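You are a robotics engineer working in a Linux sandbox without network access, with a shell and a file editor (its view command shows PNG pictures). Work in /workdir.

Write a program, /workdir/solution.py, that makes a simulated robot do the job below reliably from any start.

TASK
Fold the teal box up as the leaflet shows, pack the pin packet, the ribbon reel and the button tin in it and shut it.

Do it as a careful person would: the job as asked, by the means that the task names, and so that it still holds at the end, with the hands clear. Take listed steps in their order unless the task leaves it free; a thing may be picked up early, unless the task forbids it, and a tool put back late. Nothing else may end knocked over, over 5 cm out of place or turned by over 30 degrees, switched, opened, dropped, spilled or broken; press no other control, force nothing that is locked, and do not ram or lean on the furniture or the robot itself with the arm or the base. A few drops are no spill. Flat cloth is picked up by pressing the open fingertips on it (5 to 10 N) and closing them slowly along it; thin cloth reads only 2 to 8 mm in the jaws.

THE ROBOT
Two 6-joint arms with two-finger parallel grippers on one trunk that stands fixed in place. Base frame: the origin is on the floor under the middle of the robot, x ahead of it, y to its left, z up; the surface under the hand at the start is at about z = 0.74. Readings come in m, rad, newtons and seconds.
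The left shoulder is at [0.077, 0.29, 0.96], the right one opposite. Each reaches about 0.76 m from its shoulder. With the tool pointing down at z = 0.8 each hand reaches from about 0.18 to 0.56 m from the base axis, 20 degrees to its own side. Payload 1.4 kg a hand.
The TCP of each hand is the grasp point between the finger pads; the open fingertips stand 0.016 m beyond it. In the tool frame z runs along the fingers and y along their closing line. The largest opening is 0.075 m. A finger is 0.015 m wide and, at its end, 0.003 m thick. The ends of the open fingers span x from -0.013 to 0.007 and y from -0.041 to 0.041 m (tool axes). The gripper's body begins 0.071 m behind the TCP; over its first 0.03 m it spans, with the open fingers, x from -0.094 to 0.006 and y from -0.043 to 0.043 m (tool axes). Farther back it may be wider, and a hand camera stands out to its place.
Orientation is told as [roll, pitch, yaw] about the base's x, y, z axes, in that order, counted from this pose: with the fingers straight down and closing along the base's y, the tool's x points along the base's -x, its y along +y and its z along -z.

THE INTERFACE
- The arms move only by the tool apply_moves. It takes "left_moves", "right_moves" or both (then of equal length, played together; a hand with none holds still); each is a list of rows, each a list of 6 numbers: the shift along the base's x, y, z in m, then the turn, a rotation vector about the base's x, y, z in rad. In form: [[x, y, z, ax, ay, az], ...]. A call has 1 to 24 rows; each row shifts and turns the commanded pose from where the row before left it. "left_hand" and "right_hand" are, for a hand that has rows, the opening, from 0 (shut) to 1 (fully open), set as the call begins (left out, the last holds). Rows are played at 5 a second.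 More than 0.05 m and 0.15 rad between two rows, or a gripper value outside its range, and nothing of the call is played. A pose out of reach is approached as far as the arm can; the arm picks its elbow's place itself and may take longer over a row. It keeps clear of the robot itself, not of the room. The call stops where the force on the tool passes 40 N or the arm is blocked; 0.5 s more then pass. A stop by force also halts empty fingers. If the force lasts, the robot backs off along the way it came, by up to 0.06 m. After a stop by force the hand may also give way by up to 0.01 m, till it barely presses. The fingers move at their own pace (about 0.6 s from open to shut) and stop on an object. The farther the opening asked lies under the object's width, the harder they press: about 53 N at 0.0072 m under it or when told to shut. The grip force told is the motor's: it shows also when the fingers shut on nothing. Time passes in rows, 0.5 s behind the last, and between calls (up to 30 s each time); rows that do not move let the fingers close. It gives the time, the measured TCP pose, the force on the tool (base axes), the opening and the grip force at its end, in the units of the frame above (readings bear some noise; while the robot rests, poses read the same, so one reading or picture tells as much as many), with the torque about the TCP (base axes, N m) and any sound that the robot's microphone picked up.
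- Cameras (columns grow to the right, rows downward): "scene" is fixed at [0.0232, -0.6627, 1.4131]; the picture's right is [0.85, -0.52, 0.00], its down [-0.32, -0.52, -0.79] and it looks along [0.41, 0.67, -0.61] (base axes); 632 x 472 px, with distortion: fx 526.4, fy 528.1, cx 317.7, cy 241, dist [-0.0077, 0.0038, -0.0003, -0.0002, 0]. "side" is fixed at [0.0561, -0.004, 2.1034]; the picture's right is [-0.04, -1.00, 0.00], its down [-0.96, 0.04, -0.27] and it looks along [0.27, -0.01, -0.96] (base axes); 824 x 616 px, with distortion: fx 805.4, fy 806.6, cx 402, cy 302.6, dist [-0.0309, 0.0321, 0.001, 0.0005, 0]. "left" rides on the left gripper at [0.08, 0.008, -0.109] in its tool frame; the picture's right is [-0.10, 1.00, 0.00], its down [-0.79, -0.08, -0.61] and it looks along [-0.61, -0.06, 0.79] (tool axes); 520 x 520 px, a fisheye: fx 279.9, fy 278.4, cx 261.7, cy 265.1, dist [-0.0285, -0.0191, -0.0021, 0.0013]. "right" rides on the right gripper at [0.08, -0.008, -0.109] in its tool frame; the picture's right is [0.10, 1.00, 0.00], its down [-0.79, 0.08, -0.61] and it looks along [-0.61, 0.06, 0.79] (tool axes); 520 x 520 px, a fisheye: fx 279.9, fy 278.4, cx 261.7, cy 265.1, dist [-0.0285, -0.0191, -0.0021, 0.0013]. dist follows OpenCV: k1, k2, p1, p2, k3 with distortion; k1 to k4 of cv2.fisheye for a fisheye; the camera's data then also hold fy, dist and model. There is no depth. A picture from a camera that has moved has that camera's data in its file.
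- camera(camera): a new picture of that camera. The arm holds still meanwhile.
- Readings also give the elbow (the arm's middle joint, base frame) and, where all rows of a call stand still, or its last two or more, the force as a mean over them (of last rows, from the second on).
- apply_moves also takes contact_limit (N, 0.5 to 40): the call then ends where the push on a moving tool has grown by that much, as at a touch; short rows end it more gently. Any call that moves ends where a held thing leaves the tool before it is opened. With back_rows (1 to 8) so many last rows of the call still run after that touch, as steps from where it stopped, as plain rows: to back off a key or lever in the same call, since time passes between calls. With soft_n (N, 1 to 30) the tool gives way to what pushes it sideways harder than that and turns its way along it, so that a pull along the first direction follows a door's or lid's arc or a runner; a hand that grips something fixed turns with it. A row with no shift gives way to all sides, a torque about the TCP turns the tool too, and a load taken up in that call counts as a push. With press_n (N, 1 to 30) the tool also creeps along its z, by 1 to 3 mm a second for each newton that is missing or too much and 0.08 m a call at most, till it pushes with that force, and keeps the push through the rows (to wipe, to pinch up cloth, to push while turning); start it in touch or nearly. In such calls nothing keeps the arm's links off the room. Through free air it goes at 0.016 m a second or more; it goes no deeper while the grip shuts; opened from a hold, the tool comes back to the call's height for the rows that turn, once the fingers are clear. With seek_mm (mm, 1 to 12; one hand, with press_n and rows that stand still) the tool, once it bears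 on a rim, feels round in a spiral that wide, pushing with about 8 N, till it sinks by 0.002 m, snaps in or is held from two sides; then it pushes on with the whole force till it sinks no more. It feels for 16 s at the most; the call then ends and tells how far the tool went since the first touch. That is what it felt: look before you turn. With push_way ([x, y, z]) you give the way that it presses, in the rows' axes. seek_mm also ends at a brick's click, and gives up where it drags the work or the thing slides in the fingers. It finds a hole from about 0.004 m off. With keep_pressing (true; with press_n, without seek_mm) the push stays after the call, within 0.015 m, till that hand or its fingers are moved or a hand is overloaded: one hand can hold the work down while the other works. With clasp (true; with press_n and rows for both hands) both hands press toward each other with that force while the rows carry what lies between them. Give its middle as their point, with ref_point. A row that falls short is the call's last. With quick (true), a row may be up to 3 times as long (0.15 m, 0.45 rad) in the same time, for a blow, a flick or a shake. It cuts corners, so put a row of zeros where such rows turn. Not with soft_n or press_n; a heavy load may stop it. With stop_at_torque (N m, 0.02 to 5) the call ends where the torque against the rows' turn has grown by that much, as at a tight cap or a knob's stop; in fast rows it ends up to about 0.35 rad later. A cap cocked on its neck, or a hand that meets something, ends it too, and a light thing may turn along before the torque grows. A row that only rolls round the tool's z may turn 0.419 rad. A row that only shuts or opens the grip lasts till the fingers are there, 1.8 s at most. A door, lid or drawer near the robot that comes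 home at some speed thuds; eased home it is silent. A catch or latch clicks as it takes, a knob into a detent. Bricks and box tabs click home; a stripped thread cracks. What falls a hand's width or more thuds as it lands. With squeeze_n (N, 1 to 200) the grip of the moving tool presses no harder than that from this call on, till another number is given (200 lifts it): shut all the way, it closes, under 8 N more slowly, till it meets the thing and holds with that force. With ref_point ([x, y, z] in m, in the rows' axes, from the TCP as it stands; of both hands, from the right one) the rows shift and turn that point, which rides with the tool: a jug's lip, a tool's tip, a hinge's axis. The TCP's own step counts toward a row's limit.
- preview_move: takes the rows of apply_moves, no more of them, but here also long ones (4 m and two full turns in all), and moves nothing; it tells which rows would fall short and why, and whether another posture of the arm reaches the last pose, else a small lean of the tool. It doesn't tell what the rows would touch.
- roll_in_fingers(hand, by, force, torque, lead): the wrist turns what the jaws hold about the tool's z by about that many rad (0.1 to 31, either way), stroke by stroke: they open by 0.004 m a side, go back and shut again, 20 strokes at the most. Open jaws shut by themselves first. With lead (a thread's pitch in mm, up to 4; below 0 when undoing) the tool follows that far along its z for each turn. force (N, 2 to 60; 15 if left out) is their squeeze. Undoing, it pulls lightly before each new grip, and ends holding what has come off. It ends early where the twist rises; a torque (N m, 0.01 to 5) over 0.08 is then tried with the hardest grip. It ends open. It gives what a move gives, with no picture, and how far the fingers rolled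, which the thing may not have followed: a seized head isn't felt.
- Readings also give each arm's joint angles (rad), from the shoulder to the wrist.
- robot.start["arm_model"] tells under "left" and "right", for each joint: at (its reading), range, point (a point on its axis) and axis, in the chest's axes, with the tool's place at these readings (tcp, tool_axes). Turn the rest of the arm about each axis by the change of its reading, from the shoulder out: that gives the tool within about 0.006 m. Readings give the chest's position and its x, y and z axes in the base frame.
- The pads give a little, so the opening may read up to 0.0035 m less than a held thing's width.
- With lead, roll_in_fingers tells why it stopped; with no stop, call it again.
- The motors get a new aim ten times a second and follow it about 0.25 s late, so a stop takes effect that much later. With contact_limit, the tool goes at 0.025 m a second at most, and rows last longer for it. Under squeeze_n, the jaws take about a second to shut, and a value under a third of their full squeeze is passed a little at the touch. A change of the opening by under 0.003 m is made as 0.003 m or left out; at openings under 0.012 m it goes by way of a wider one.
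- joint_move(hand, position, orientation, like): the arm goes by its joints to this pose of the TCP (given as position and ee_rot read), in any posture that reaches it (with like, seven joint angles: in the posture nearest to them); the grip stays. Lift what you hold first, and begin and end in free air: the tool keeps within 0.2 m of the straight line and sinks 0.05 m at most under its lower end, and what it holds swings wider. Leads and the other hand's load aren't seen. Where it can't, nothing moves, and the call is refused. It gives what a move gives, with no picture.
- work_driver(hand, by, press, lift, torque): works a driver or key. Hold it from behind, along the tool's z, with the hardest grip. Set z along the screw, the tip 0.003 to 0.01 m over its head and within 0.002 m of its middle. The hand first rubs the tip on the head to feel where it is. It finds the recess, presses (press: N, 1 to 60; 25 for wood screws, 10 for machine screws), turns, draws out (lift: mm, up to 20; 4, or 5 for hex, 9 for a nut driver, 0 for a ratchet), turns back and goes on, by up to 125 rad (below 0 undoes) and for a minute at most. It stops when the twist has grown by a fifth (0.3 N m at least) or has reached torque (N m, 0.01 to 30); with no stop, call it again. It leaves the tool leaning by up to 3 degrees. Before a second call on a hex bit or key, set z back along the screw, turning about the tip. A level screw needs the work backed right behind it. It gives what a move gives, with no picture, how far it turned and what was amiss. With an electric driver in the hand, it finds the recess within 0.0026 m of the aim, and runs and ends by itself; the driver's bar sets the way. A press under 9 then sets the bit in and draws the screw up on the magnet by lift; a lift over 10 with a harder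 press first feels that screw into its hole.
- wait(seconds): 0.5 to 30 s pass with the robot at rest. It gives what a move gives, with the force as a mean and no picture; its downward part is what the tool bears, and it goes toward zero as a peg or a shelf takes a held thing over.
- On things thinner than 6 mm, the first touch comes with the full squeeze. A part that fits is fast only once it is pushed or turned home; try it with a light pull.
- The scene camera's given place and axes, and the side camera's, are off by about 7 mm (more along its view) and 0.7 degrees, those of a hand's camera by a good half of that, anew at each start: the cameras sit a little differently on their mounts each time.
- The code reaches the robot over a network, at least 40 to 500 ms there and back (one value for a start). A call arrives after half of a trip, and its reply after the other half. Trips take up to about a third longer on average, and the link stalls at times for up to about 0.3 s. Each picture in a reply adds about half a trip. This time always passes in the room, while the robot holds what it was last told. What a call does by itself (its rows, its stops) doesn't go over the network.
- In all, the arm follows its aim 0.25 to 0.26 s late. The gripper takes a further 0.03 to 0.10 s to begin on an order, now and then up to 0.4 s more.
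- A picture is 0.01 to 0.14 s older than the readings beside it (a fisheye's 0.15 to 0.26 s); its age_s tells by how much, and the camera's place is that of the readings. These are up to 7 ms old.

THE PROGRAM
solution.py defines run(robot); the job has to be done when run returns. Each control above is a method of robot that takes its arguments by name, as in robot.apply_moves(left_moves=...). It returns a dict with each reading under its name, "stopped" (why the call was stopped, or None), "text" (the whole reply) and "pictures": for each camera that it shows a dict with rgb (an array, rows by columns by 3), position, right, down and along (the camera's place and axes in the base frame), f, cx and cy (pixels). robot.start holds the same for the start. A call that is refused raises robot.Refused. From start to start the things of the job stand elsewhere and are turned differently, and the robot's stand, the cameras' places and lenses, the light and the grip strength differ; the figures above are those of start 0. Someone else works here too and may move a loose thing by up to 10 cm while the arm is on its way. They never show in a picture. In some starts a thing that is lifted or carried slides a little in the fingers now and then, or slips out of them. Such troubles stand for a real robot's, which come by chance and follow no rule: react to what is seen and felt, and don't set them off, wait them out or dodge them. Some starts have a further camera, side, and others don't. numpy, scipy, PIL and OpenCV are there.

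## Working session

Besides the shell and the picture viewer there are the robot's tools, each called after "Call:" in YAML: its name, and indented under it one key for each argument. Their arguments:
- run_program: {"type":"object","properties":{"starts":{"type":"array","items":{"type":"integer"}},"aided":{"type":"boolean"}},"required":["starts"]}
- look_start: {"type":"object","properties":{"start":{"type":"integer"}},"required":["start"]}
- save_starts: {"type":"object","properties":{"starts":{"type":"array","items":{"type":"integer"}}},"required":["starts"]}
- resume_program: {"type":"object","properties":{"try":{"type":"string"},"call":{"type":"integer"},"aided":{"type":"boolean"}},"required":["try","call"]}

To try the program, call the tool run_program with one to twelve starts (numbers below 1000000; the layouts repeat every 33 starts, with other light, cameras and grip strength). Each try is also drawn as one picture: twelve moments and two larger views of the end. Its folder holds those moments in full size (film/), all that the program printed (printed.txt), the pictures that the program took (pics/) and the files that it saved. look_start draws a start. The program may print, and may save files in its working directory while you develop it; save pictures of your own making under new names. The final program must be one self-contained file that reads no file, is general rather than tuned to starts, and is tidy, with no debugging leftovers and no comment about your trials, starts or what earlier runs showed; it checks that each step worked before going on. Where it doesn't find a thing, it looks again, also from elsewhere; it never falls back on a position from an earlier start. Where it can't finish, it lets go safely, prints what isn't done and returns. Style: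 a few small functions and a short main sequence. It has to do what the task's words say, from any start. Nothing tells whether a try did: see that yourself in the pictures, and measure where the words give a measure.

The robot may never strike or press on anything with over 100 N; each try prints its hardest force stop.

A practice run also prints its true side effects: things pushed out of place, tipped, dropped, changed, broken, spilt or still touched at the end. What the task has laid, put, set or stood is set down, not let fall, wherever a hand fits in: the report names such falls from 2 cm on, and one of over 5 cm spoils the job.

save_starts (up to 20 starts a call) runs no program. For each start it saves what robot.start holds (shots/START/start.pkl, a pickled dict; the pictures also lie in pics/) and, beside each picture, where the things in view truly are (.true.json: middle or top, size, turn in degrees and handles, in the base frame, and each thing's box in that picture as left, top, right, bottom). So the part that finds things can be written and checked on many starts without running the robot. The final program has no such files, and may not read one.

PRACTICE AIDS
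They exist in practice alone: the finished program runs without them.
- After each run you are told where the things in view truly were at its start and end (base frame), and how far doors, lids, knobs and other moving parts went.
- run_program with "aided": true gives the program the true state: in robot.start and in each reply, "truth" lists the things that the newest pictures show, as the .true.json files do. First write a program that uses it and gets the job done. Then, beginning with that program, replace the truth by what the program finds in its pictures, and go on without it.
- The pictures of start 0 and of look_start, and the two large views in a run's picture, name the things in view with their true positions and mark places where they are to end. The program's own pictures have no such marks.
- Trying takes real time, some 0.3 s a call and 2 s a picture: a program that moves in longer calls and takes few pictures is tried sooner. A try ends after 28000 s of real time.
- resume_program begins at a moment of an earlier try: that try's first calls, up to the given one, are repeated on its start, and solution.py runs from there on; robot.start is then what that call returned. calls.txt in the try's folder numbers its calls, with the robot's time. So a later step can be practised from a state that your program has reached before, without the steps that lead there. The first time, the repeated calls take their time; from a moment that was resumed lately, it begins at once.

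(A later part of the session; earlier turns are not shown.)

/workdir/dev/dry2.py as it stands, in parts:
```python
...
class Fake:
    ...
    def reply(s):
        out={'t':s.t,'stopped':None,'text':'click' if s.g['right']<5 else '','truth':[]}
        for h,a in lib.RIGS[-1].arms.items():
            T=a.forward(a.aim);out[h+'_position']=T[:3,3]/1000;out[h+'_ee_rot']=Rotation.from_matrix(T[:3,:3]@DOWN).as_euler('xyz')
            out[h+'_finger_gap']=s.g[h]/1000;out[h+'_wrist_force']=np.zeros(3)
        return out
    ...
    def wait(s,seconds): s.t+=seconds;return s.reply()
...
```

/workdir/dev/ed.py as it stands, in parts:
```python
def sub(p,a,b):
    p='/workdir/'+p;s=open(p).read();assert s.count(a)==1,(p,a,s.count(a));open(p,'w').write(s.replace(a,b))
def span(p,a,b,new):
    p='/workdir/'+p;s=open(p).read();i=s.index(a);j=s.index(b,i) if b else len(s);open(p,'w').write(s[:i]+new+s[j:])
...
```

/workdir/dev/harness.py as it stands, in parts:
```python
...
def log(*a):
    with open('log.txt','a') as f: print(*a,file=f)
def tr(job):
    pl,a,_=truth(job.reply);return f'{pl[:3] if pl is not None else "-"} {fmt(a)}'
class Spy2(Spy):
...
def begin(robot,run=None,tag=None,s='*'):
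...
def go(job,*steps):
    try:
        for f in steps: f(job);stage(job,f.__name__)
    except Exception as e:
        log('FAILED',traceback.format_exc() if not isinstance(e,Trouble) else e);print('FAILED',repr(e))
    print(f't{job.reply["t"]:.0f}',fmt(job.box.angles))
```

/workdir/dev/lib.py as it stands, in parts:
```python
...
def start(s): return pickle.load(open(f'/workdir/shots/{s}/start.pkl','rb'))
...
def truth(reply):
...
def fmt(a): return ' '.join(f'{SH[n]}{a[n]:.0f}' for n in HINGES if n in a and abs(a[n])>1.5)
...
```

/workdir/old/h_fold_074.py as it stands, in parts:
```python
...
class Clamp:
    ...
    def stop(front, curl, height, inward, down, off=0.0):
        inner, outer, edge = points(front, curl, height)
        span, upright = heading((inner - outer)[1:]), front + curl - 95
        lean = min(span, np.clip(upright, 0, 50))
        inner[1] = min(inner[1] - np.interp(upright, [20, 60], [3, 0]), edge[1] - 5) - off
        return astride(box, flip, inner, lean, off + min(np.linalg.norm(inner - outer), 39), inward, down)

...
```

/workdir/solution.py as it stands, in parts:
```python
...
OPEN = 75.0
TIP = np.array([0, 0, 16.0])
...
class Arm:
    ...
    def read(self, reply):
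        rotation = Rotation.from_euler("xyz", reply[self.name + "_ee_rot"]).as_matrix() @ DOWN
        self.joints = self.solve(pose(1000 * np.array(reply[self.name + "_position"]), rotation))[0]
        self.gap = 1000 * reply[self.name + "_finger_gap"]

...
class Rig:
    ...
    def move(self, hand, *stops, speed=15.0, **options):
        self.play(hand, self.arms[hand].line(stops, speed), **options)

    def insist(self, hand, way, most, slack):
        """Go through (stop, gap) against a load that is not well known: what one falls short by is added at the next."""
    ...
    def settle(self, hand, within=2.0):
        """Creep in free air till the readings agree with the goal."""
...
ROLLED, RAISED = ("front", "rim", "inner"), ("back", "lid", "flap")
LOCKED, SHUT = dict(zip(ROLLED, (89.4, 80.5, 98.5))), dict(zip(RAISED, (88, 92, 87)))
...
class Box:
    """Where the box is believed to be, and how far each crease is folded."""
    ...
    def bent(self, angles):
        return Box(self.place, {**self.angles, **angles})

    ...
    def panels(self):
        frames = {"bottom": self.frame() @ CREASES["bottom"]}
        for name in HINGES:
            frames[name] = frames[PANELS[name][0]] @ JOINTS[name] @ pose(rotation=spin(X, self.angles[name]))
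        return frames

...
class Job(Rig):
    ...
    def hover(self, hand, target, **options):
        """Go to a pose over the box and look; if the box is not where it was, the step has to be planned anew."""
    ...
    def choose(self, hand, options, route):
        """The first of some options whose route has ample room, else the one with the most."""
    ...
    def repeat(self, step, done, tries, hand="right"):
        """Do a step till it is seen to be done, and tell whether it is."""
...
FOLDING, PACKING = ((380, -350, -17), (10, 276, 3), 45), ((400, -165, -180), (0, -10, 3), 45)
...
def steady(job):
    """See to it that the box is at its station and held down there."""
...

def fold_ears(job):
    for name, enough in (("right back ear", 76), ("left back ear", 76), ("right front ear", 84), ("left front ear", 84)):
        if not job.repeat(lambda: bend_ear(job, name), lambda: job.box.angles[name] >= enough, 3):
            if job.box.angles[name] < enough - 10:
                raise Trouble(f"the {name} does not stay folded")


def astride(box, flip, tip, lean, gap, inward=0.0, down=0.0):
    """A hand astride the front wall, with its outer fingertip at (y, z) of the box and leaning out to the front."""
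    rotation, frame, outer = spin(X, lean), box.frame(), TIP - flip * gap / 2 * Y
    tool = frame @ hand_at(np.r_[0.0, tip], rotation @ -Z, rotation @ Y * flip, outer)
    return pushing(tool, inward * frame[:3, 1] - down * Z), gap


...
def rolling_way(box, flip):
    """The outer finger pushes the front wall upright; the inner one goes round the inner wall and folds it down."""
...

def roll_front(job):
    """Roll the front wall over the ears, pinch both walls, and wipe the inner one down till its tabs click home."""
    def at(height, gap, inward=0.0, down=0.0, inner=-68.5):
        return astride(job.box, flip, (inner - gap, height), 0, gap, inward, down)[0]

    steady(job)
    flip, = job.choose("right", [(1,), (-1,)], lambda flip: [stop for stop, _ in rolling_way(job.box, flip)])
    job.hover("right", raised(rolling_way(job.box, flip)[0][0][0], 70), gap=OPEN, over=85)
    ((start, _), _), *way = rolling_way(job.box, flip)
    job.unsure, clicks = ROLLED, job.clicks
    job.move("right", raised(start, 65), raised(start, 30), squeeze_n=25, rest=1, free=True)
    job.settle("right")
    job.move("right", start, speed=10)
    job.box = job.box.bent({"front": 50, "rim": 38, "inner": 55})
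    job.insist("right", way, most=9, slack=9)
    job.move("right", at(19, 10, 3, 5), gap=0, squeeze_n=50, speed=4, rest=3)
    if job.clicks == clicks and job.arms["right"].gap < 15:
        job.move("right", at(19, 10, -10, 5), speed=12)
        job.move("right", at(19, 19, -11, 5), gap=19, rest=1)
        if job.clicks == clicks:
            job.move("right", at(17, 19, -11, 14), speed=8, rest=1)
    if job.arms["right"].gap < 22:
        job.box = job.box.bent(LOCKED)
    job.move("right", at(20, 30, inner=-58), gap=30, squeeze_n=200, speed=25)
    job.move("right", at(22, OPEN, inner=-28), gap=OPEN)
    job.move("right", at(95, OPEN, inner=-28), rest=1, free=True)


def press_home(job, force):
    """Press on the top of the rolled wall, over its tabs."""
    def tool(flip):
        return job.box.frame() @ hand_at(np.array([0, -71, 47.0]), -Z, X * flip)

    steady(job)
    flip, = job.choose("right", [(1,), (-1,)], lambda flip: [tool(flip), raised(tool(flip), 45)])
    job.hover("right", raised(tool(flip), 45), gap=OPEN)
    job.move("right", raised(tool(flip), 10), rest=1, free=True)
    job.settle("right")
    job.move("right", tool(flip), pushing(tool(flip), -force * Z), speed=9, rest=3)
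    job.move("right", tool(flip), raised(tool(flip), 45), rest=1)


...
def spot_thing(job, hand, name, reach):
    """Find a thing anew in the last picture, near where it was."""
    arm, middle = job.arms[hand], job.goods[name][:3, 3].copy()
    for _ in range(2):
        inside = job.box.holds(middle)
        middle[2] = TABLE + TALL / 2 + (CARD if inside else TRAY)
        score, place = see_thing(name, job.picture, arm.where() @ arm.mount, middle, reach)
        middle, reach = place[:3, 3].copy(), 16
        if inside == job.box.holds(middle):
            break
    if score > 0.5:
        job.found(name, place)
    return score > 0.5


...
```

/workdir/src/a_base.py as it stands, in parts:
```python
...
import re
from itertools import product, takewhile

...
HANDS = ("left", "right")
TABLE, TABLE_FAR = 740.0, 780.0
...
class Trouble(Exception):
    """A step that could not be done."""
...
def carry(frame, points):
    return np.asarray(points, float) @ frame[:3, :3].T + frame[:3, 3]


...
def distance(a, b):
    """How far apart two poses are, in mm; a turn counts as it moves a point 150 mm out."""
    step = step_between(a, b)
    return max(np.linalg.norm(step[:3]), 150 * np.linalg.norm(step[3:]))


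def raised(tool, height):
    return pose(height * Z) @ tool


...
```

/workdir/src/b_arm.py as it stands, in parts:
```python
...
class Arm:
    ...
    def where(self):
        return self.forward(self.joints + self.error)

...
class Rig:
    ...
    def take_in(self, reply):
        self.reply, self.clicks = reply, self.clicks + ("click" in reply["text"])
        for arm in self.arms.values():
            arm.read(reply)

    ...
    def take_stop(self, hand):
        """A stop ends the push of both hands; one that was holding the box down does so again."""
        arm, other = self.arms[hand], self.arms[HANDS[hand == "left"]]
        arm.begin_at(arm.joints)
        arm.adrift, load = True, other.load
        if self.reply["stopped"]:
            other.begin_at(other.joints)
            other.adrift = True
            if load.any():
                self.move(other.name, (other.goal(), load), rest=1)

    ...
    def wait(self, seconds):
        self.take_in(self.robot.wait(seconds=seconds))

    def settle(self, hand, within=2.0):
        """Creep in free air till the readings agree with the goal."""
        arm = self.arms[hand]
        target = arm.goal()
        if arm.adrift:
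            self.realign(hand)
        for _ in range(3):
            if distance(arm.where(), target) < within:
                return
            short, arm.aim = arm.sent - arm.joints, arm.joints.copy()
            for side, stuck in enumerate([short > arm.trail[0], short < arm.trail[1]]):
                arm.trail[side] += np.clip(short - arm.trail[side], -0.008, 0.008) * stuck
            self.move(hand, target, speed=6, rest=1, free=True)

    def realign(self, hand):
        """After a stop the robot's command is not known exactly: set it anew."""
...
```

```bash
cd /workdir/dev; cat ed.py; cat > e_93.py <<'EOF'
from ed import *
sub(B,'''        self.take_in(self.robot.wait(seconds=seconds))
''','''        self.take_in(self.robot.wait(seconds=seconds))
        if stop := re.search(r"stopped \\((left|right) hand\\)[^;]*", self.reply["text"]):
            self.take_stop(stop[1])
            raise Trouble(f"a wait was cut short: {stop[0]}")
''')
sub(B,'''        if self.reply["stopped"]:
            other.begin_at''','''        if self.reply["stopped"] or "now the measured one" in self.reply["text"]:
            other.begin_at''')
sub(B,'''        if arm.adrift:
            self.realign(hand)
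        for _ in range(3):''','''        if arm.adrift or distance(arm.where(), target) > 20:
            self.realign(hand)
        for _ in range(3):''')
EOF
PYTHONPATH=. python3 e_93.py; grep -n "stopped" -B1 -A3 ../runs/092_start227/log.txt | grep -a -i -A6 -B3 "passed its limit" | cut -c1-220 | head -40; sed -n 1,60p lib.py
```

```text
def sub(p,a,b):
    p='/workdir/'+p;s=open(p).read();assert s.count(a)==1,(p,a,s.count(a));open(p,'w').write(s.replace(a,b))
def span(p,a,b,new):
    p='/workdir/'+p;s=open(p).read();i=s.index(a);j=s.index(b,i) if b else len(s);open(p,'w').write(s[:i]+new+s[j:])
A,B,C,D,E,F,G,H,I=['src/'+n for n in 'a_base.py b_arm.py c_cam.py d_box.py e_see.py f_goods.py g_job.py h_fold.py i_lid.py'.split()]
208-[269] stops so far: 1, the hardest at 40 N
209:[269] stopped (right hand): the force on the tool passed its limit at 40 N (the readings are from after the stop); the commanded pose is now the measured one
210-  m270 stroke r tip[ -21. -168.   43.] off[ -5. -55.  37.] g75 f[ 0.  1. -1.] [ 406. -353.  -13.] F11 Rim38 In30 LS84 LF91 RS84 RF91
211-  m271 stroke r tip[ -13. -170.  109.] off[  3. -57.  47.] g75 f[-1.  1.  0.] [ 406. -353.  -13.] F11 Rim38 In30 LS84 LF91 RF91
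212-L272 t557 r s0.81 [ 376. -367.  -17.] d[-30.4 -14.   -3.6] F-2 Rim52 In62 LS85 LF93 LB90 RS81 RF93 RB87 | In62/30 Rim52/38 F-2/11
--
318-  TROUBLE the wall is not between the fingers
319:[430] stopped in row 6 (right hand): the force on the tool passed its limit at 40 N (the readings are from after the stop); the commanded pose is now the measured one
320-  m430 let_go r tip[-206.   78.   23.] off[0. 0. 0.] g75 f[ 1. -4. 10.] [ 496. -414.   12.] F8 Rim48 In35 LS84 LF89 LB91 RB85
321-  m431 let_go r tip[-114.   20.   17.] off[ 26. -25. -11.] g75 f[-0. -1.  0.] [ 521. -415.   15.] F8 Rim48 In35 LS85 LF89 LB91 RF88 RB85
322-  m432 let_go r tip[-107.   15.   66.] off[ 33. -30.  -7.] g75 f[ 0. -0.  0.] [ 523. -415.   15.] F8 Rim48 In35 LS84 LF89 LB91 RF88 RB85
--
405-  m549 insist r tip[  3. -59.  51.] off[ 3. -0. -3.] g50 f[ 3. -6.  0.] [ 412. -333.  -12.] F91 Rim47 In61 LS84 LF96 RS84 RF96
406:[550] stopped in row 12 (right hand): the held thing left the tool; the commanded pose is now the measured one
import glob,os
exec(compile(''.join(open(f).read() for f in sorted(glob.glob('/workdir/src/[a-x]_*.py'))),'lib','exec'))
import json,pickle
np.set_printoptions(precision=1,suppress=True,linewidth=220)
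POSE={s:np.array([1000*p[0],1000*p[1],np.degrees(p[2])]) for s,p in pickle.load(open('/workdir/dev/pose.pkl','rb')).items()}
def load(f):
    c=json.load(open(f.replace('.png','.json')));c['rgb']=cv2.imread(f)[...,::-1];return c
def start(s): return pickle.load(open(f'/workdir/shots/{s}/start.pkl','rb'))
def overlay(box,view,camera,k=2):
    im=cv2.resize(view.rgb[...,::-1],None,fx=k,fy=k,interpolation=cv2.INTER_CUBIC)
    _,_,px,n=box_edges(box,view,camera);cl=teal_ends(view,px,n,1.5)[1]
    for p,c in zip(px,cl): cv2.circle(im,tuple(int(round((v+.5)*k-.5)) for v in p),1,(0,0,255) if c else (0,255,255),-1)
    return im
NAMES={'inner wall':'inner','wall top':'rim','front wall':'front','back wall':'back','left lid wing':'left wing','right lid wing':'right wing','lid flap':'flap'}
def truth(reply):
    T=reply.get('truth') or []
    T=T['things'] if isinstance(T,dict) else T
    a={};pl=None;oth={}
    for t in T:
        n=t['name']
        if n=='teal box': pl=np.array([1000*t['centre'][0],1000*t['centre'][1],t['yaw'],1000*t['centre'][2],t['tilt']])
        elif 'now' in t: n=n[9:];a[NAMES.get(n,n)]=t['now'];oth[NAMES.get(n,n)]=t
        else: oth[n]=t
    return pl,a,oth
SH={'front':'F','rim':'Rim','inner':'In','back':'B','lid':'Lid','flap':'Fl','left side':'LS','right side':'RS','left front ear':'LF','right front ear':'RF','left back ear':'LB','right back ear':'RB','left wing':'LW','right wing':'RW'}
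def fmt(a): return ' '.join(f'{SH[n]}{a[n]:.0f}' for n in HINGES if n in a and abs(a[n])>1.5)
def tell(rig,tag,h=None,F=None):
    pl,a,_=truth(rig.reply);s=f'{tag}: t{rig.reply["t"]:.0f} {pl} {fmt(a)}'
    if h:
        arm=rig.arms[h];F=np.eye(4) if F is None else F
        s+=f' | tip {carry(inverse(F)@arm.where(),[0,0,16])} f {F[:3,:3].T@arm.force} gap {arm.gap:.1f}'
    print(s)
def hand(F,point,z,y,at=(0,0,16)):
    z=unit(z);y=unit(np.asarray(y,float)-z*(z@y));R=np.c_[np.cross(y,z),y,z]
    return F@pose(np.asarray(point,float)-R@at,R)
def calib(rig,h,box,hinges={}):
    arm=rig.arms[h];v=View(rig.picture(h));q=arm.joints+arm.error
    b,x,n,d=fit_box(box,v,lambda x:arm.forward(q+x)@arm.mount,[0.04]*6 if not arm.error.any() else [0.008]*6,[0.01]*3,hinges)
    w=arm.where();arm.error=arm.error+x;print('calib',h,n,1000*arm.error,carry(arm.where(),[0,0,16])-carry(w,[0,0,16]))
    return b
def save(rig,name='state.pkl',**k):
    pickle.dump((rig.arms,k),open(name,'wb'))
def tbox(rig,box,guess={},place=None):
    pl,a,_=truth(rig.reply);return Box(pl[:3] if pl is not None else box.place if place is None else place,{**box.angles,**guess,**a})
RIGS=[]
def look(rig,h): rig.picture(h)
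def best(arm,f):
    "flip with the easier wrist"
    c=[]
    for sg in (1,-1):
        q,m=arm.solve(f(sg),np.r_[arm.joints[:3],0,0,0] if 0 else arm.joints);c.append((m>1,abs(q[5]),sg))
    return min(c)[2]
def pinch(P,p,psi,sg):
    a=np.array([np.sin(np.radians(psi)),np.cos(np.radians(psi)),0])
    return hand(P,[p[0],p[1],0],-a,Z*sg)
import re
class Spy:
    "numbers the calls, prints odd replies"
    def __init__(s,robot,n=0): s.r=robot;s.n=n;s.start=robot.start;s.Refused=robot.Refused;s.seen=set()
    def __getattr__(s,k):
```

```bash
cd /workdir/dev; cat > e_94.py <<'EOF'
from ed import *
span(H,'def roll_front(job):','def press_home(','''def pinching(box, flip, height, gap, inward=0.0, down=0.0, inner=-68.5):
    """An upright hand astride the rolled wall, with its inner fingertip at a y of the box."""
    return astride(box, flip, (inner - gap, height), 0, gap, inward, down)[0]


def wipe_home(job, flip):
    """Wipe the pinched inner wall down till its tabs click home."""
    at, clicks = partial(pinching, job.box, flip), job.clicks
    job.move("right", at(19, 10, -10, 5), speed=12)
    job.move("right", at(19, 19, -11, 5), gap=19, rest=1)
    if job.clicks == clicks:
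        job.move("right", at(17, 19, -11, 14), speed=8, rest=1)


def roll_front(job):
    """Roll the front wall over the ears, pinch both walls, and wipe the inner one down."""
    steady(job)
    flip, = job.choose("right", [(1,), (-1,)], lambda flip: [stop for stop, _ in rolling_way(job.box, flip)])
    job.hover("right", raised(rolling_way(job.box, flip)[0][0][0], 70), gap=OPEN, over=85)
    ((start, _), _), *way = rolling_way(job.box, flip)
    job.unsure, clicks, at = ROLLED, job.clicks, partial(pinching, job.box, flip)
    job.move("right", raised(start, 65), raised(start, 30), squeeze_n=25, rest=1, free=True)
    job.settle("right")
    job.move("right", start, speed=10)
    job.box = job.box.bent({"front": 50, "rim": 38, "inner": 55})
    job.insist("right", way, most=9, slack=9)
    job.move("right", at(19, 10, 3, 5), gap=0, squeeze_n=50, speed=4, rest=3)
    if job.clicks == clicks and job.arms["right"].gap < 15:
        wipe_home(job, flip)
    if job.arms["right"].gap < 22:
        job.box = job.box.bent(LOCKED)
    job.move("right", at(20, 30, inner=-58), gap=30, squeeze_n=200, speed=25)
    job.move("right", at(22, OPEN, inner=-28), gap=OPEN)
    job.move("right", at(95, OPEN, inner=-28), rest=1, free=True)


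''')
EOF
PYTHONPATH=. python3 e_94.py; sed -n 1,30p ../src/a_base.py; sed -i 's/^from itertools import/from functools import partial\nfrom itertools import/' ../src/a_base.py
cat > x2.py <<'EOF'
import sys;sys.path.insert(0,'/workdir/dev')
from harness import *
def wipe(job,flip):
    at=partial(pinching,job.box,flip)
    job.move("right", at(22, 10, -6, 3), gap=0, squeeze_n=12, speed=12, rest=2)
    for down in (10,16,22,28):
        job.move("right", at(19, 10, -6, down), speed=8, rest=1)
        if job.clicks or carry(job.arms["right"].where(),TIP)[2]<TABLE+12: break
lib.wipe_home=wipe
def f(job):
    for _ in range(3):
        if job.box.angles["front"]>80: break
        job.repeat(lambda: roll_front(job), lambda: False, 1)
def run(robot):
    if robot.start["t"]>700:
        job=begin(robot,90,'job349',168);job.seen_from="right"
    else:
        job=begin(robot);pl,a,_=truth(robot.start);log('TRUTH',pl,fmt(a))
        old=begin(robot,92,'job272' if 0 else 'fold_ears',229);job.robot.n=278
        job.box=Box(pl[:3],{**old.box.angles,**a});job.loose,job.tray,job.station=old.loose,old.tray,FOLDING
        job.bias,job.doubt=old.bias,old.doubt
        for h in HANDS:
            job.arms[h].error,job.arms[h].mount,job.arms[h].trail=old.arms[h].error,old.arms[h].mount,old.arms[h].trail;job.mount_miss[h]=old.mount_miss[h]
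        job.arms["left"].load=old.arms["left"].load;job.realign("right")
    go(job,f)
EOF
cp x2.py ../solution.py
```

```text
"""Fold the teal box, pack the pin packet, the ribbon reel and the button tin in it, and shut it.

The left hand holds the box down while the right one works its creases. A model of the card is matched to the hand
cameras' pictures after each step, and a step is done again till its result is seen.
"""
import re
from itertools import product, takewhile

import cv2
import numpy as np
from scipy.linalg import block_diag
from scipy.ndimage import map_coordinates
from scipy.optimize import least_squares
from scipy.spatial.transform import Rotation

# Lengths are in mm, hinge angles in degrees, joint angles in rad, poses are 4 x 4 matrices.
HANDS = ("left", "right")
TABLE, TABLE_FAR = 740.0, 780.0
X, Y, Z = np.eye(3)
DOWN = np.diag([-1.0, 1.0, -1.0])


class Trouble(Exception):
    """A step that could not be done."""


class NoRoom(Trouble):
    """A step that an arm cannot do where the box now is."""
```

Call:
resume_program:
  try: "090_start168"
  call: 349
  aided: true

```text
start 168: the program ran to its end; ended at 883 s after 51 calls; force stops 1, the hardest at 40 N; side effects: notions flap is still touched; picture: runs/093_start168/film.png
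truly, at the start (base frame, m): teal box middle [0.321, -0.055, 0.741], turned -145.0 degrees; pin packet middle [0.479, 0.231, 0.756], turned -91.0 degrees; teal box inside top [0.321, -0.057, 0.743], turned -145.0 degrees; ribbon reel middle [0.404, 0.232, 0.756], turned 86.0 degrees; button tin middle [0.329, 0.246, 0.756], turned -102.0 degrees; teal box front wall middle [0.265, 0.026, 0.741], turned to -0.0 degrees (shut 90.0, open 0.0); goods tray middle [0.405, 0.237, 0.745], turned -94.0 degrees; teal box wall top middle [0.25, 0.046, 0.741], turned to -0.0 degrees (shut 90.0, open 0.0); teal box right front ear middle [0.179, -0.031, 0.741], turned to -0.0 degrees (shut 90.0, open 0.0); teal box inner wall middle [0.236, 0.066, 0.741], turned to 0.0 degrees (shut 90.0, open 0.0); teal box right side middle [0.236, -0.114, 0.741], turned to 0.0 degrees (shut 90.0, open 0.0); teal box left front ear middle [0.348, 0.086, 0.741], turned to -0.0 degrees (shut 90.0, open 0.0); teal box left side middle [0.405, 0.003, 0.741], turned to 0.0 degrees (shut 90.0, open 0.0); teal box back wall middle [0.376, -0.136, 0.741], turned to -0.0 degrees (shut 90.0, open 0.0); teal box right back ear middle [0.291, -0.194, 0.741], turned to 0.0 degrees (shut 90.0, open 0.0); teal box left back ear middle [0.461, -0.077, 0.741], turned to 0.0 degrees (shut 90.0, open 0.0)
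truly, at the end (base frame, m): teal box middle [0.356, -0.35, 0.742], turned -20.0 degrees; pin packet middle [0.479, 0.231, 0.756], turned -91.0 degrees; teal box inside top [0.357, -0.348, 0.743], turned -20.0 degrees; ribbon reel middle [0.404, 0.232, 0.756], turned 86.0 degrees; button tin middle [0.329, 0.246, 0.756], turned -102.0 degrees; teal box lid flap middle [0.454, -0.088, 0.741], turned to -0.1 degrees (shut 90.0, open 0.0); teal box wall top middle [0.331, -0.419, 0.785], turned to 79.7 degrees (shut 90.0, open 0.0); teal box inner wall middle [0.332, -0.415, 0.765], turned to 99.2 degrees (shut 90.0, open 0.0); teal box front wall middle [0.329, -0.422, 0.763], turned to 89.4 degrees (shut 90.0, open 0.0); teal box left front ear middle [0.279, -0.399, 0.764], turned to 89.5 degrees (shut 90.0, open 0.0); teal box lid middle [0.423, -0.171, 0.741], turned to -0.0 degrees (shut 90.0, open 0.0); teal box right front ear middle [0.382, -0.438, 0.764], turned to 89.5 degrees (shut 90.0, open 0.0); teal box right lid wing middle [0.512, -0.201, 0.742], turned to 0.1 degrees (shut 90.0, open 0.0); teal box left side middle [0.279, -0.321, 0.763], turned to 88.6 degrees (shut 90.0, open 0.0); teal box right side middle [0.433, -0.379, 0.763], turned to 88.6 degrees (shut 90.0, open 0.0); teal box left lid wing middle [0.337, -0.135, 0.742], turned to 0.2 degrees (shut 90.0, open 0.0)
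truly, parts that move: teal box front wall turns from 90 (shut) to 0 (open) degrees: -0 at the start, -0.1 to 90.8 on the way, 89.4 at the end; teal box wall top turns from 90 (shut) to 0 (open) degrees: -0 at the start, -0.1 to 88.1 on the way, 79.7 at the end; teal box right front ear turns from 90 (shut) to 0 (open) degrees: -0 at the start, -12.9 to 148.5 on the way, 89.5 at the end; teal box inner wall turns from 90 (shut) to 0 (open) degrees: 0 at the start, -0.1 to 111.4 on the way, 99.2 at the end; teal box right side turns from 90 (shut) to 0 (open) degrees: 0 at the start, 0 to 142.3 on the way, 88.6 at the end; teal box left front ear turns from 90 (shut) to 0 (open) degrees: -0 at the start, -31.6 to 155.3 on the way, 89.5 at the end; teal box left side turns from 90 (shut) to 0 (open) degrees: 0 at the start, 0 to 147.6 on the way, 88.6 at the end; teal box back wall turns from 90 (shut) to 0 (open) degrees: -0 at the start, -2 to 0.2 on the way, 0 at the end
t883 F90 Rim80 In98 LS90 LF91 LB91 RS86 RF88 RB85
```

```bash
cd /workdir; ls runs | tail -2; d=$(ls -d runs/* | tail -1); grep -a -v insist $d/log.txt | sed -E 's/ (LS|RS|LF|RF|LB|RB)-?[0-9]+(\/[0-9]+)?//g' | cut -c1-170
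```

```text
092_start242
093_start168
  m350 roll_front r tip[ -1. -82.  57.] off[-1.  1.  0.] g75 f[-1. -1.  0.] [ 355. -351.  -21.] F39 Rim49 In35
  m351 roll_front r tip[  0. -82.  26.] off[ 0.  0. -0.] g75 f[ 0. -1.  2.] [ 355. -351.  -21.] F39 Rim49 In35
[363] stopped in row 3 (right hand): the held thing left the tool; the commanded pose is now the measured one
  m364 take_stop l tip[ -0. 277.   3.] off[-2.  0. -5.] g75 f[ 0. -0. 10.] [ 356. -351.  -21.] F90 Rim80 In67
  m365 play r tip[  0. -65.  27.] off[ 0. -0.  4.] g21 f[-0. -6.  8.] [ 356. -351.  -21.] F91 Rim82 In67
  m366 roll_front r tip[  0. -72.  27.] off[0. 2. 8.] g9 f[ 1. -3. 15.] [ 356. -350.  -21.] F90 Rim69 In111
  m367 wipe r tip[  0. -76.  28.] off[ 0. -3.  6.] g9 f[0. 4. 1.] [ 356. -350.  -21.] F90 Rim70 In110
  m368 wipe r tip[ -0. -77.  27.] off[-0. -3.  8.] g9 f[ 2.  4. 20.] [ 356. -350.  -21.] F90 Rim70 In110
  m369 wipe r tip[ -0. -77.  26.] off[-0. -4.  7.] g9 f[ 2.  4. 26.] [ 356. -350.  -21.] F90 Rim70 In110
  m370 wipe r tip[ -3. -77.  25.] off[-3. -4.  6.] g9 f[ 1.  5. 30.] [ 356. -350.  -21.] F90 Rim70 In110
  m371 wipe r tip[ -5. -77.  22.] off[-5. -4.  3.] g9 f[ 0.  4. 34.] [ 356. -350.  -21.] F90 Rim71 In109
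[372] stops so far: 1, the hardest at 40 N
[372] stopped in row 2 (right hand): the force on the tool passed its limit at 40 N (the readings are from after the stop); the commanded pose is now the measured one
  m373 take_stop l tip[  0. 278.   3.] off[-2.  2. -5.] g75 f[1. 0. 8.] [ 355. -351.  -21.] F89 Rim71 In102
  m373 roll_front r tip[ -3. -80.   3.] off[-0.  0.  0.] g30 f[0. 1. 3.] [ 355. -351.  -21.] F89 Rim71 In102
  TROUBLE a move was cut short: stopped in row 2 (right hand): the force on the tool passed its limit at 40 N (the readings are from after the stop); the commanded pose i
  m374 let_go r tip[ -3. -82.   5.] off[ 0. -2.  2.] g75 f[1. 1. 0.] [ 355. -351.  -21.] F85 Rim63 In78
  m375 let_go r tip[ -2. -79.  25.] off[ 1.  1. -3.] g75 f[-1. -1. -1.] [ 355. -351.  -21.] F52 Rim49 In64
  m376 let_go r tip[  2. -80.  70.] off[ 5. -0. -3.] g75 f[-0.  0. -1.] [ 355. -351.  -21.] F52 Rim49 In64
L377 t846 r s0.88 [ 366. -345.  -19.] d[10.6  6.3  1.8] F53 Rim51 In60 | In60/64
  m378 roll_front r tip[ -6. -71.  48.] off[-6.  3. -6.] g75 f[-0. -0.  1.] [ 355. -351.  -21.] F52 Rim49 In64
  m381 roll_front r tip[ -6. -75.  22.] off[-6. -1. -2.] g75 f[0. 1. 1.] [ 355. -351.  -21.] F52 Rim49 In64
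  m393 roll_front r tip[  4. -71.  24.] off[4. 2. 5.] g8 f[ 2. -2. 16.] [ 356. -350.  -20.] F90 Rim69 In111
  m394 wipe r tip[  4. -76.  25.] off[ 4. -2.  3.] g9 f[-0.  6. -0.] [ 356. -350.  -20.] F90 Rim70 In110
  m395 wipe r tip[  4. -76.  24.] off[ 4. -3.  5.] g9 f[ 1.  6. 16.] [ 356. -350.  -20.] F90 Rim74 In106
[396] heard: click, click
  m396 wipe r tip[  3. -76.  22.] off[ 3. -3.  3.] g10 f[ 1.  5. 21.] [ 356. -350.  -20.] F90 Rim81 In100
  m397 roll_front r tip[ -6. -74.  18.] off[-6. -1. -2.] g30 f[-0.  0. -1.] [ 356. -350.  -20.] F89 Rim80 In99
  m398 roll_front r tip[ -5. -64.  20.] off[-5.  1. -2.] g75 f[-1.  1. -2.] [ 356. -350.  -20.] F89 Rim80 In99
  m399 roll_front r tip[ -1. -64.  94.] off[-1.  2. -1.] g75 f[ 1.  2. -0.] [ 356. -350.  -20.] F89 Rim80 In99
L400 t883 r s0.90 [ 366. -344.  -19.] d[10.4  5.6  0.8] F90 Rim80 In98 
mark f: call 400 t883
```

```bash
cd /workdir/dev; python3 - <<'EOF'
s=open('harness.py').read()
s=s.replace('''    pl,a,_=truth(job.reply);return f'{pl[:3] if pl is not None else "-"} {fmt(a)}\'''','''    pl,a,_=truth(job.reply);tab=''
    if all(k in a for k in ROLLED) and a['front']>80 and a['inner']>75:
        p=carry(Box(np.zeros(3)).bent({k:a[k] for k in ROLLED}).panels()['inner'],(0,42.6,0));tab=f' tab({a["front"]:.1f} {a["rim"]:.1f} {a["inner"]:.1f} y{p[1]:.2f} z{p[2]-TABLE:.2f})'
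    return f'{pl[:3] if pl is not None else "-"} {fmt(a)}'+tab''')
open('harness.py','w').write(s)
s=open('x2.py').read()
i=s.index('def wipe');j=s.index('lib.wipe_home')
s=s[:i]+'''def wipe(job,flip):
    at=partial(pinching,job.box,flip);arm=job.arms["right"]
    job.move("right", at(26, 10, 0, 3), gap=0, squeeze_n=14, speed=12, rest=2)
    for sq,down in ((14,14),(10,14),(7,12),(5,10),(3,8),(2,6),(5,10),(8,14),(12,20)):
        z=carry(arm.where(),TIP)[2]-TABLE
        job.move("right", at(max(z-2,8), 10, 0, down), gap=0, squeeze_n=sq, speed=8, rest=3)
        if job.clicks: break
'''+s[j:]
s=s.replace('range(3)','range(2)')
open('x2.py','w').write(s)
EOF
cp x2.py ../solution.py; cat > tl.sh <<'EOF'
#!/bin/bash
cd /workdir; d=${1:-$(ls -d runs/* | tail -1)}; grep -a -E 'tab\(|heard|TROUBLE|FAILED|TRUTH|^L|stopped' $d/log.txt | sed -E 's/ (F|Rim|In|LS|RS|LF|RF|LB|RB)-?[0-9]+(\/[0-9]+)? / /g; s/ (F|Rim|In|LS|RS|LF|RF|LB|RB)-?[0-9]+(\/[0-9]+)? / /g; s/\. +/ /g; s/\.\]/]/g; s/\[ +/[/g; s/; the commanded.*//' | cut -c1-150
EOF
chmod +x tl.sh
```

```text
(no output)
```

Call:
resume_program:
  try: "090_start168"
  call: 349
  aided: true

```text
start 168: the program ran to its end; ended at 843 s after 24 calls; force stops 0; side effects: notions flap is still touched; picture: runs/094_start168/film.png
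truly, at the start (base frame, m): teal box middle [0.321, -0.055, 0.741], turned -145.0 degrees; pin packet middle [0.479, 0.231, 0.756], turned -91.0 degrees; teal box inside top [0.321, -0.057, 0.743], turned -145.0 degrees; ribbon reel middle [0.404, 0.232, 0.756], turned 86.0 degrees; button tin middle [0.329, 0.246, 0.756], turned -102.0 degrees; teal box front wall middle [0.265, 0.026, 0.741], turned to -0.0 degrees (shut 90.0, open 0.0); goods tray middle [0.405, 0.237, 0.745], turned -94.0 degrees; teal box wall top middle [0.25, 0.046, 0.741], turned to -0.0 degrees (shut 90.0, open 0.0); teal box right front ear middle [0.179, -0.031, 0.741], turned to -0.0 degrees (shut 90.0, open 0.0); teal box inner wall middle [0.236, 0.066, 0.741], turned to 0.0 degrees (shut 90.0, open 0.0); teal box right side middle [0.236, -0.114, 0.741], turned to 0.0 degrees (shut 90.0, open 0.0); teal box left front ear middle [0.348, 0.086, 0.741], turned to -0.0 degrees (shut 90.0, open 0.0); teal box left side middle [0.405, 0.003, 0.741], turned to 0.0 degrees (shut 90.0, open 0.0); teal box back wall middle [0.376, -0.136, 0.741], turned to -0.0 degrees (shut 90.0, open 0.0); teal box right back ear middle [0.291, -0.194, 0.741], turned to 0.0 degrees (shut 90.0, open 0.0); teal box left back ear middle [0.461, -0.077, 0.741], turned to 0.0 degrees (shut 90.0, open 0.0)
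truly, at the end (base frame, m): teal box middle [0.356, -0.351, 0.742], turned -21.0 degrees; pin packet middle [0.479, 0.231, 0.756], turned -91.0 degrees; teal box inside top [0.356, -0.349, 0.743], turned -21.0 degrees; ribbon reel middle [0.404, 0.232, 0.756], turned 86.0 degrees; button tin middle [0.329, 0.246, 0.756], turned -102.0 degrees; teal box lid flap middle [0.454, -0.089, 0.741], turned to 0.1 degrees (shut 90.0, open 0.0); teal box wall top middle [0.33, -0.42, 0.785], turned to 79.3 degrees (shut 90.0, open 0.0); teal box inner wall middle [0.331, -0.416, 0.765], turned to 99.5 degrees (shut 90.0, open 0.0); teal box front wall middle [0.329, -0.423, 0.763], turned to 89.4 degrees (shut 90.0, open 0.0); teal box lid middle [0.423, -0.171, 0.742], turned to -0.1 degrees (shut 90.0, open 0.0); teal box left front ear middle [0.279, -0.4, 0.764], turned to 89.5 degrees (shut 90.0, open 0.0); teal box right front ear middle [0.381, -0.439, 0.764], turned to 89.5 degrees (shut 90.0, open 0.0); teal box right lid wing middle [0.511, -0.202, 0.742], turned to 0.1 degrees (shut 90.0, open 0.0); teal box left side middle [0.279, -0.322, 0.763], turned to 88.6 degrees (shut 90.0, open 0.0); teal box right side middle [0.433, -0.379, 0.763], turned to 88.5 degrees (shut 90.0, open 0.0); teal box left lid wing middle [0.336, -0.136, 0.742], turned to 0.2 degrees (shut 90.0, open 0.0)
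truly, parts that move: teal box front wall turns from 90 (shut) to 0 (open) degrees: -0 at the start, -0 to 90.8 on the way, 89.4 at the end; teal box wall top turns from 90 (shut) to 0 (open) degrees: -0 at the start, -0 to 82.3 on the way, 79.3 at the end; teal box right front ear turns from 90 (shut) to 0 (open) degrees: -0 at the start, -0 to 95.4 on the way, 89.5 at the end; teal box inner wall turns from 90 (shut) to 0 (open) degrees: 0 at the start, 0 to 111.2 on the way, 99.5 at the end; teal box right side turns from 90 (shut) to 0 (open) degrees: 0 at the start, 0 to 88.6 on the way, 88.5 at the end; teal box left front ear turns from 90 (shut) to 0 (open) degrees: -0 at the start, -0 to 96 on the way, 89.5 at the end; teal box left side turns from 90 (shut) to 0 (open) degrees: 0 at the start, 0 to 88.6 on the way, 88.6 at the end; teal box back wall turns from 90 (shut) to 0 (open) degrees: -0 at the start, -0 to -0 on the way, -0 at the end
t842 F90 Rim80 In98 LS90 LF91 LB91 RS86 RF88 RB85
```

```bash
/workdir/dev/tl.sh
```

```text
[363] stopped in row 4 (right hand): the held thing left the tool
  m366 roll_front r tip[0 -72 27] off[0 2 8] g8 f[0 -4 16] [356 -351 -21] LS89 tab(90.0 68.8 111.2 y-70.35 z4.27)
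  m367 wipe r tip[1 -73 28] off[1 1 2] g9 f[-1 -0 1] [356 -351 -21] LS89 tab(90.0 69.0 111.0 y-70.35 z4.25)
  m368 wipe r tip[1 -73 27] off[1 0 1] g9 f[0 -2 12] [356 -351 -21] LS89 tab(90.0 69.0 110.9 y-70.27 z4.25)
[369] heard: click, click
  m369 wipe r tip[1 -73 26] off[1 1 0] g9 f[-0 -0 17] [356 -351 -21] LS89 tab(89.6 80.3 100.1 y-70.30 z3.02)
  m370 roll_front r tip[-10 -71 5] off[-10 2 -15] g30 f[-0 -1 0] [356 -351 -21] LS89 tab(89.4 79.3 99.5 y-69.14 z3.18)
  m371 roll_front r tip[-8 -62 18] off[-8 4 -4] g75 f[0 0 -2] [356 -351 -21] LS89 tab(89.4 79.3 99.5 y-69.14 z3.18)
  m372 roll_front r tip[1 -61 95] off[1 5 -0] g75 f[-0 1 -1] [356 -351 -21] LS89 tab(89.4 79.3 99.5 y-69.14 z3.18)
L373 t842 r s0.89 [366 -344 -19] d[9.9 6.7 1.9] LS90 RF88 
```

```bash
cd /workdir/dev; cat > e_95.py <<'EOF'
from ed import *
span(H,'def wipe_home(','def roll_front(','''def wipe_home(job, flip):
    """Drag the pinched inner wall down while the grip eases, so that its tabs pass over their slots and click home."""
    def here(down):
        height = carry(job.arms["right"].where(), TIP)[2] - TABLE
        return pinching(job.box, flip, max(8, height - down / 7), 10, 0, down)

    clicks = job.clicks
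    for squeeze, down in ((14, 2), (14, 14), (10, 14), (7, 12), (5, 10), (3, 8), (7, 12), (12, 18)):
        job.move("right", here(down), gap=0, squeeze_n=squeeze, speed=8, rest=3)
        if job.clicks > clicks:
            break
    job.move("right", here(0), speed=25)


''')
EOF
PYTHONPATH=. python3 e_95.py; python3 - <<'EOF'
s=open('x2.py').read()
i=s.index('def wipe');j=s.index('def f(job)')
s=s[:i]+s[j:]
s=s.replace("'job272' if 0 else ","").replace('range(2)','range(3)')
open('x2.py','w').write(s)
EOF
cat x2.py; ls ../runs/092_start229/*.pkl | grep -v -E 'job|look'; cp x2.py ../solution.py
```

```text
import sys;sys.path.insert(0,'/workdir/dev')
from harness import *
def f(job):
    for _ in range(3):
        if job.box.angles["front"]>80: break
        job.repeat(lambda: roll_front(job), lambda: False, 1)
def run(robot):
    if robot.start["t"]>700:
        job=begin(robot,90,'job349',168);job.seen_from="right"
    else:
        job=begin(robot);pl,a,_=truth(robot.start);log('TRUTH',pl,fmt(a))
        old=begin(robot,92,'fold_ears',229);job.robot.n=278
        job.box=Box(pl[:3],{**old.box.angles,**a});job.loose,job.tray,job.station=old.loose,old.tray,FOLDING
        job.bias,job.doubt=old.bias,old.doubt
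        for h in HANDS:
            job.arms[h].error,job.arms[h].mount,job.arms[h].trail=old.arms[h].error,old.arms[h].mount,old.arms[h].trail;job.mount_miss[h]=old.mount_miss[h]
        job.arms["left"].load=old.arms["left"].load;job.realign("right")
    go(job,f)
../runs/092_start229/fold_ears.pkl
../runs/092_start229/fold_front.pkl
../runs/092_start229/fold_lid.pkl
../runs/092_start229/fold_sides.pkl
../runs/092_start229/pack.pkl
../runs/092_start229/shut.pkl
../runs/092_start229/survey.pkl
```

Call:
resume_program:
  try: "091_start229"
  call: 278
  aided: true

```text
start 229: the program ran to its end; ended at 727 s after 88 calls; force stops 0; side effects: notions flap is still touched; picture: runs/095_start229/film.png
truly, at the start (base frame, m): teal box middle [0.437, -0.122, 0.741], turned -164.0 degrees; pin packet middle [0.421, 0.139, 0.756], turned 124.0 degrees; teal box inside top [0.438, -0.124, 0.743], turned -164.0 degrees; ribbon reel middle [0.483, 0.182, 0.756], turned -59.0 degrees; button tin middle [0.552, 0.214, 0.756], turned 113.0 degrees; goods tray middle [0.485, 0.178, 0.745], turned 121.0 degrees; teal box inner wall middle [0.397, 0.02, 0.741], turned to 0.0 degrees (shut 90.0, open 0.0); teal box right front ear middle [0.311, -0.054, 0.741], turned to -0.0 degrees (shut 90.0, open 0.0); teal box wall top middle [0.404, -0.004, 0.741], turned to -0.0 degrees (shut 90.0, open 0.0); teal box right side middle [0.338, -0.15, 0.741], turned to 0.0 degrees (shut 90.0, open 0.0); teal box front wall middle [0.411, -0.028, 0.741], turned to -0.0 degrees (shut 90.0, open 0.0); teal box left front ear middle [0.509, 0.002, 0.741], turned to -0.0 degrees (shut 90.0, open 0.0); teal box right back ear middle [0.365, -0.244, 0.741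], turned to 0.0 degrees (shut 90.0, open 0.0); yellow t-shirt middle [0.541, 0.407, 0.772], its own corners (two of the hem, then the upper outer ends) [[0.537, 0.486, 0.741], [0.545, 0.414, 0.741], [0.443, 0.358, 0.741], [0.618, 0.462, 0.741]], the middle of its top edge [0.518, 0.323, 0.745], 20% lying open; teal box back wall middle [0.464, -0.217, 0.741], turned to -0.0 degrees (shut 90.0, open 0.0); teal box left side middle [0.537, -0.094, 0.741], turned to 0.0 degrees (shut 90.0, open 0.0)
truly, at the end (base frame, m): teal box middle [0.395, -0.346, 0.742], turned -16.0 degrees; pin packet middle [0.421, 0.139, 0.756], turned 124.0 degrees; teal box inside top [0.395, -0.345, 0.743], turned -16.0 degrees; ribbon reel middle [0.483, 0.182, 0.756], turned -59.0 degrees; button tin middle [0.552, 0.214, 0.756], turned 113.0 degrees; teal box lid flap middle [0.473, -0.078, 0.741], turned to -0.1 degrees (shut 90.0, open 0.0); teal box inner wall middle [0.371, -0.426, 0.79], turned to 72.2 degrees (shut 90.0, open 0.0); teal box wall top middle [0.366, -0.445, 0.779], turned to 33.9 degrees (shut 90.0, open 0.0); teal box front wall middle [0.369, -0.433, 0.759], turned to 52.8 degrees (shut 90.0, open 0.0); teal box lid middle [0.448, -0.163, 0.742], turned to -0.2 degrees (shut 90.0, open 0.0); teal box left front ear middle [0.319, -0.401, 0.766], turned to 88.2 degrees (shut 90.0, open 0.0); teal box right front ear middle [0.429, -0.433, 0.766], turned to 88.2 degrees (shut 90.0, open 0.0); teal box right lid wing middle [0.539, -0.186, 0.742], turned to 0.1 degrees (shut 90.0, open 0.0); teal box left side middle [0.314, -0.323, 0.763], turned to 82.4 degrees (shut 90.0, open 0.0); teal box right side middle [0.475, -0.37, 0.763], turned to 83.6 degrees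 (shut 90.0, open 0.0); teal box left lid wing middle [0.359, -0.134, 0.742], turned to 0.1 degrees (shut 90.0, open 0.0)
truly, parts that move: teal box inner wall turns from 90 (shut) to 0 (open) degrees: 0 at the start, -0.1 to 122.5 on the way, 72.2 at the end; teal box right front ear turns from 90 (shut) to 0 (open) degrees: -0 at the start, -8.1 to 153.3 on the way, 88.2 at the end; teal box wall top turns from 90 (shut) to 0 (open) degrees: -0 at the start, -0.1 to 64 on the way, 33.9 at the end; teal box right side turns from 90 (shut) to 0 (open) degrees: 0 at the start, 0 to 140 on the way, 83.6 at the end; teal box front wall turns from 90 (shut) to 0 (open) degrees: -0 at the start, -0.1 to 91.3 on the way, 52.8 at the end; teal box left front ear turns from 90 (shut) to 0 (open) degrees: -0 at the start, -7.7 to 155.7 on the way, 88.2 at the end; teal box right back ear turns from 90 (shut) to 0 (open) degrees: 0 at the start, -8.3 to 147.8 on the way, 86.3 at the end; teal box back wall turns from 90 (shut) to 0 (open) degrees: -0 at the start, -1.2 to 1 on the way, -0 at the end
t727 F52 Rim51 In57 LS83 LF88 LB91 RS83 RF92 RB88
```

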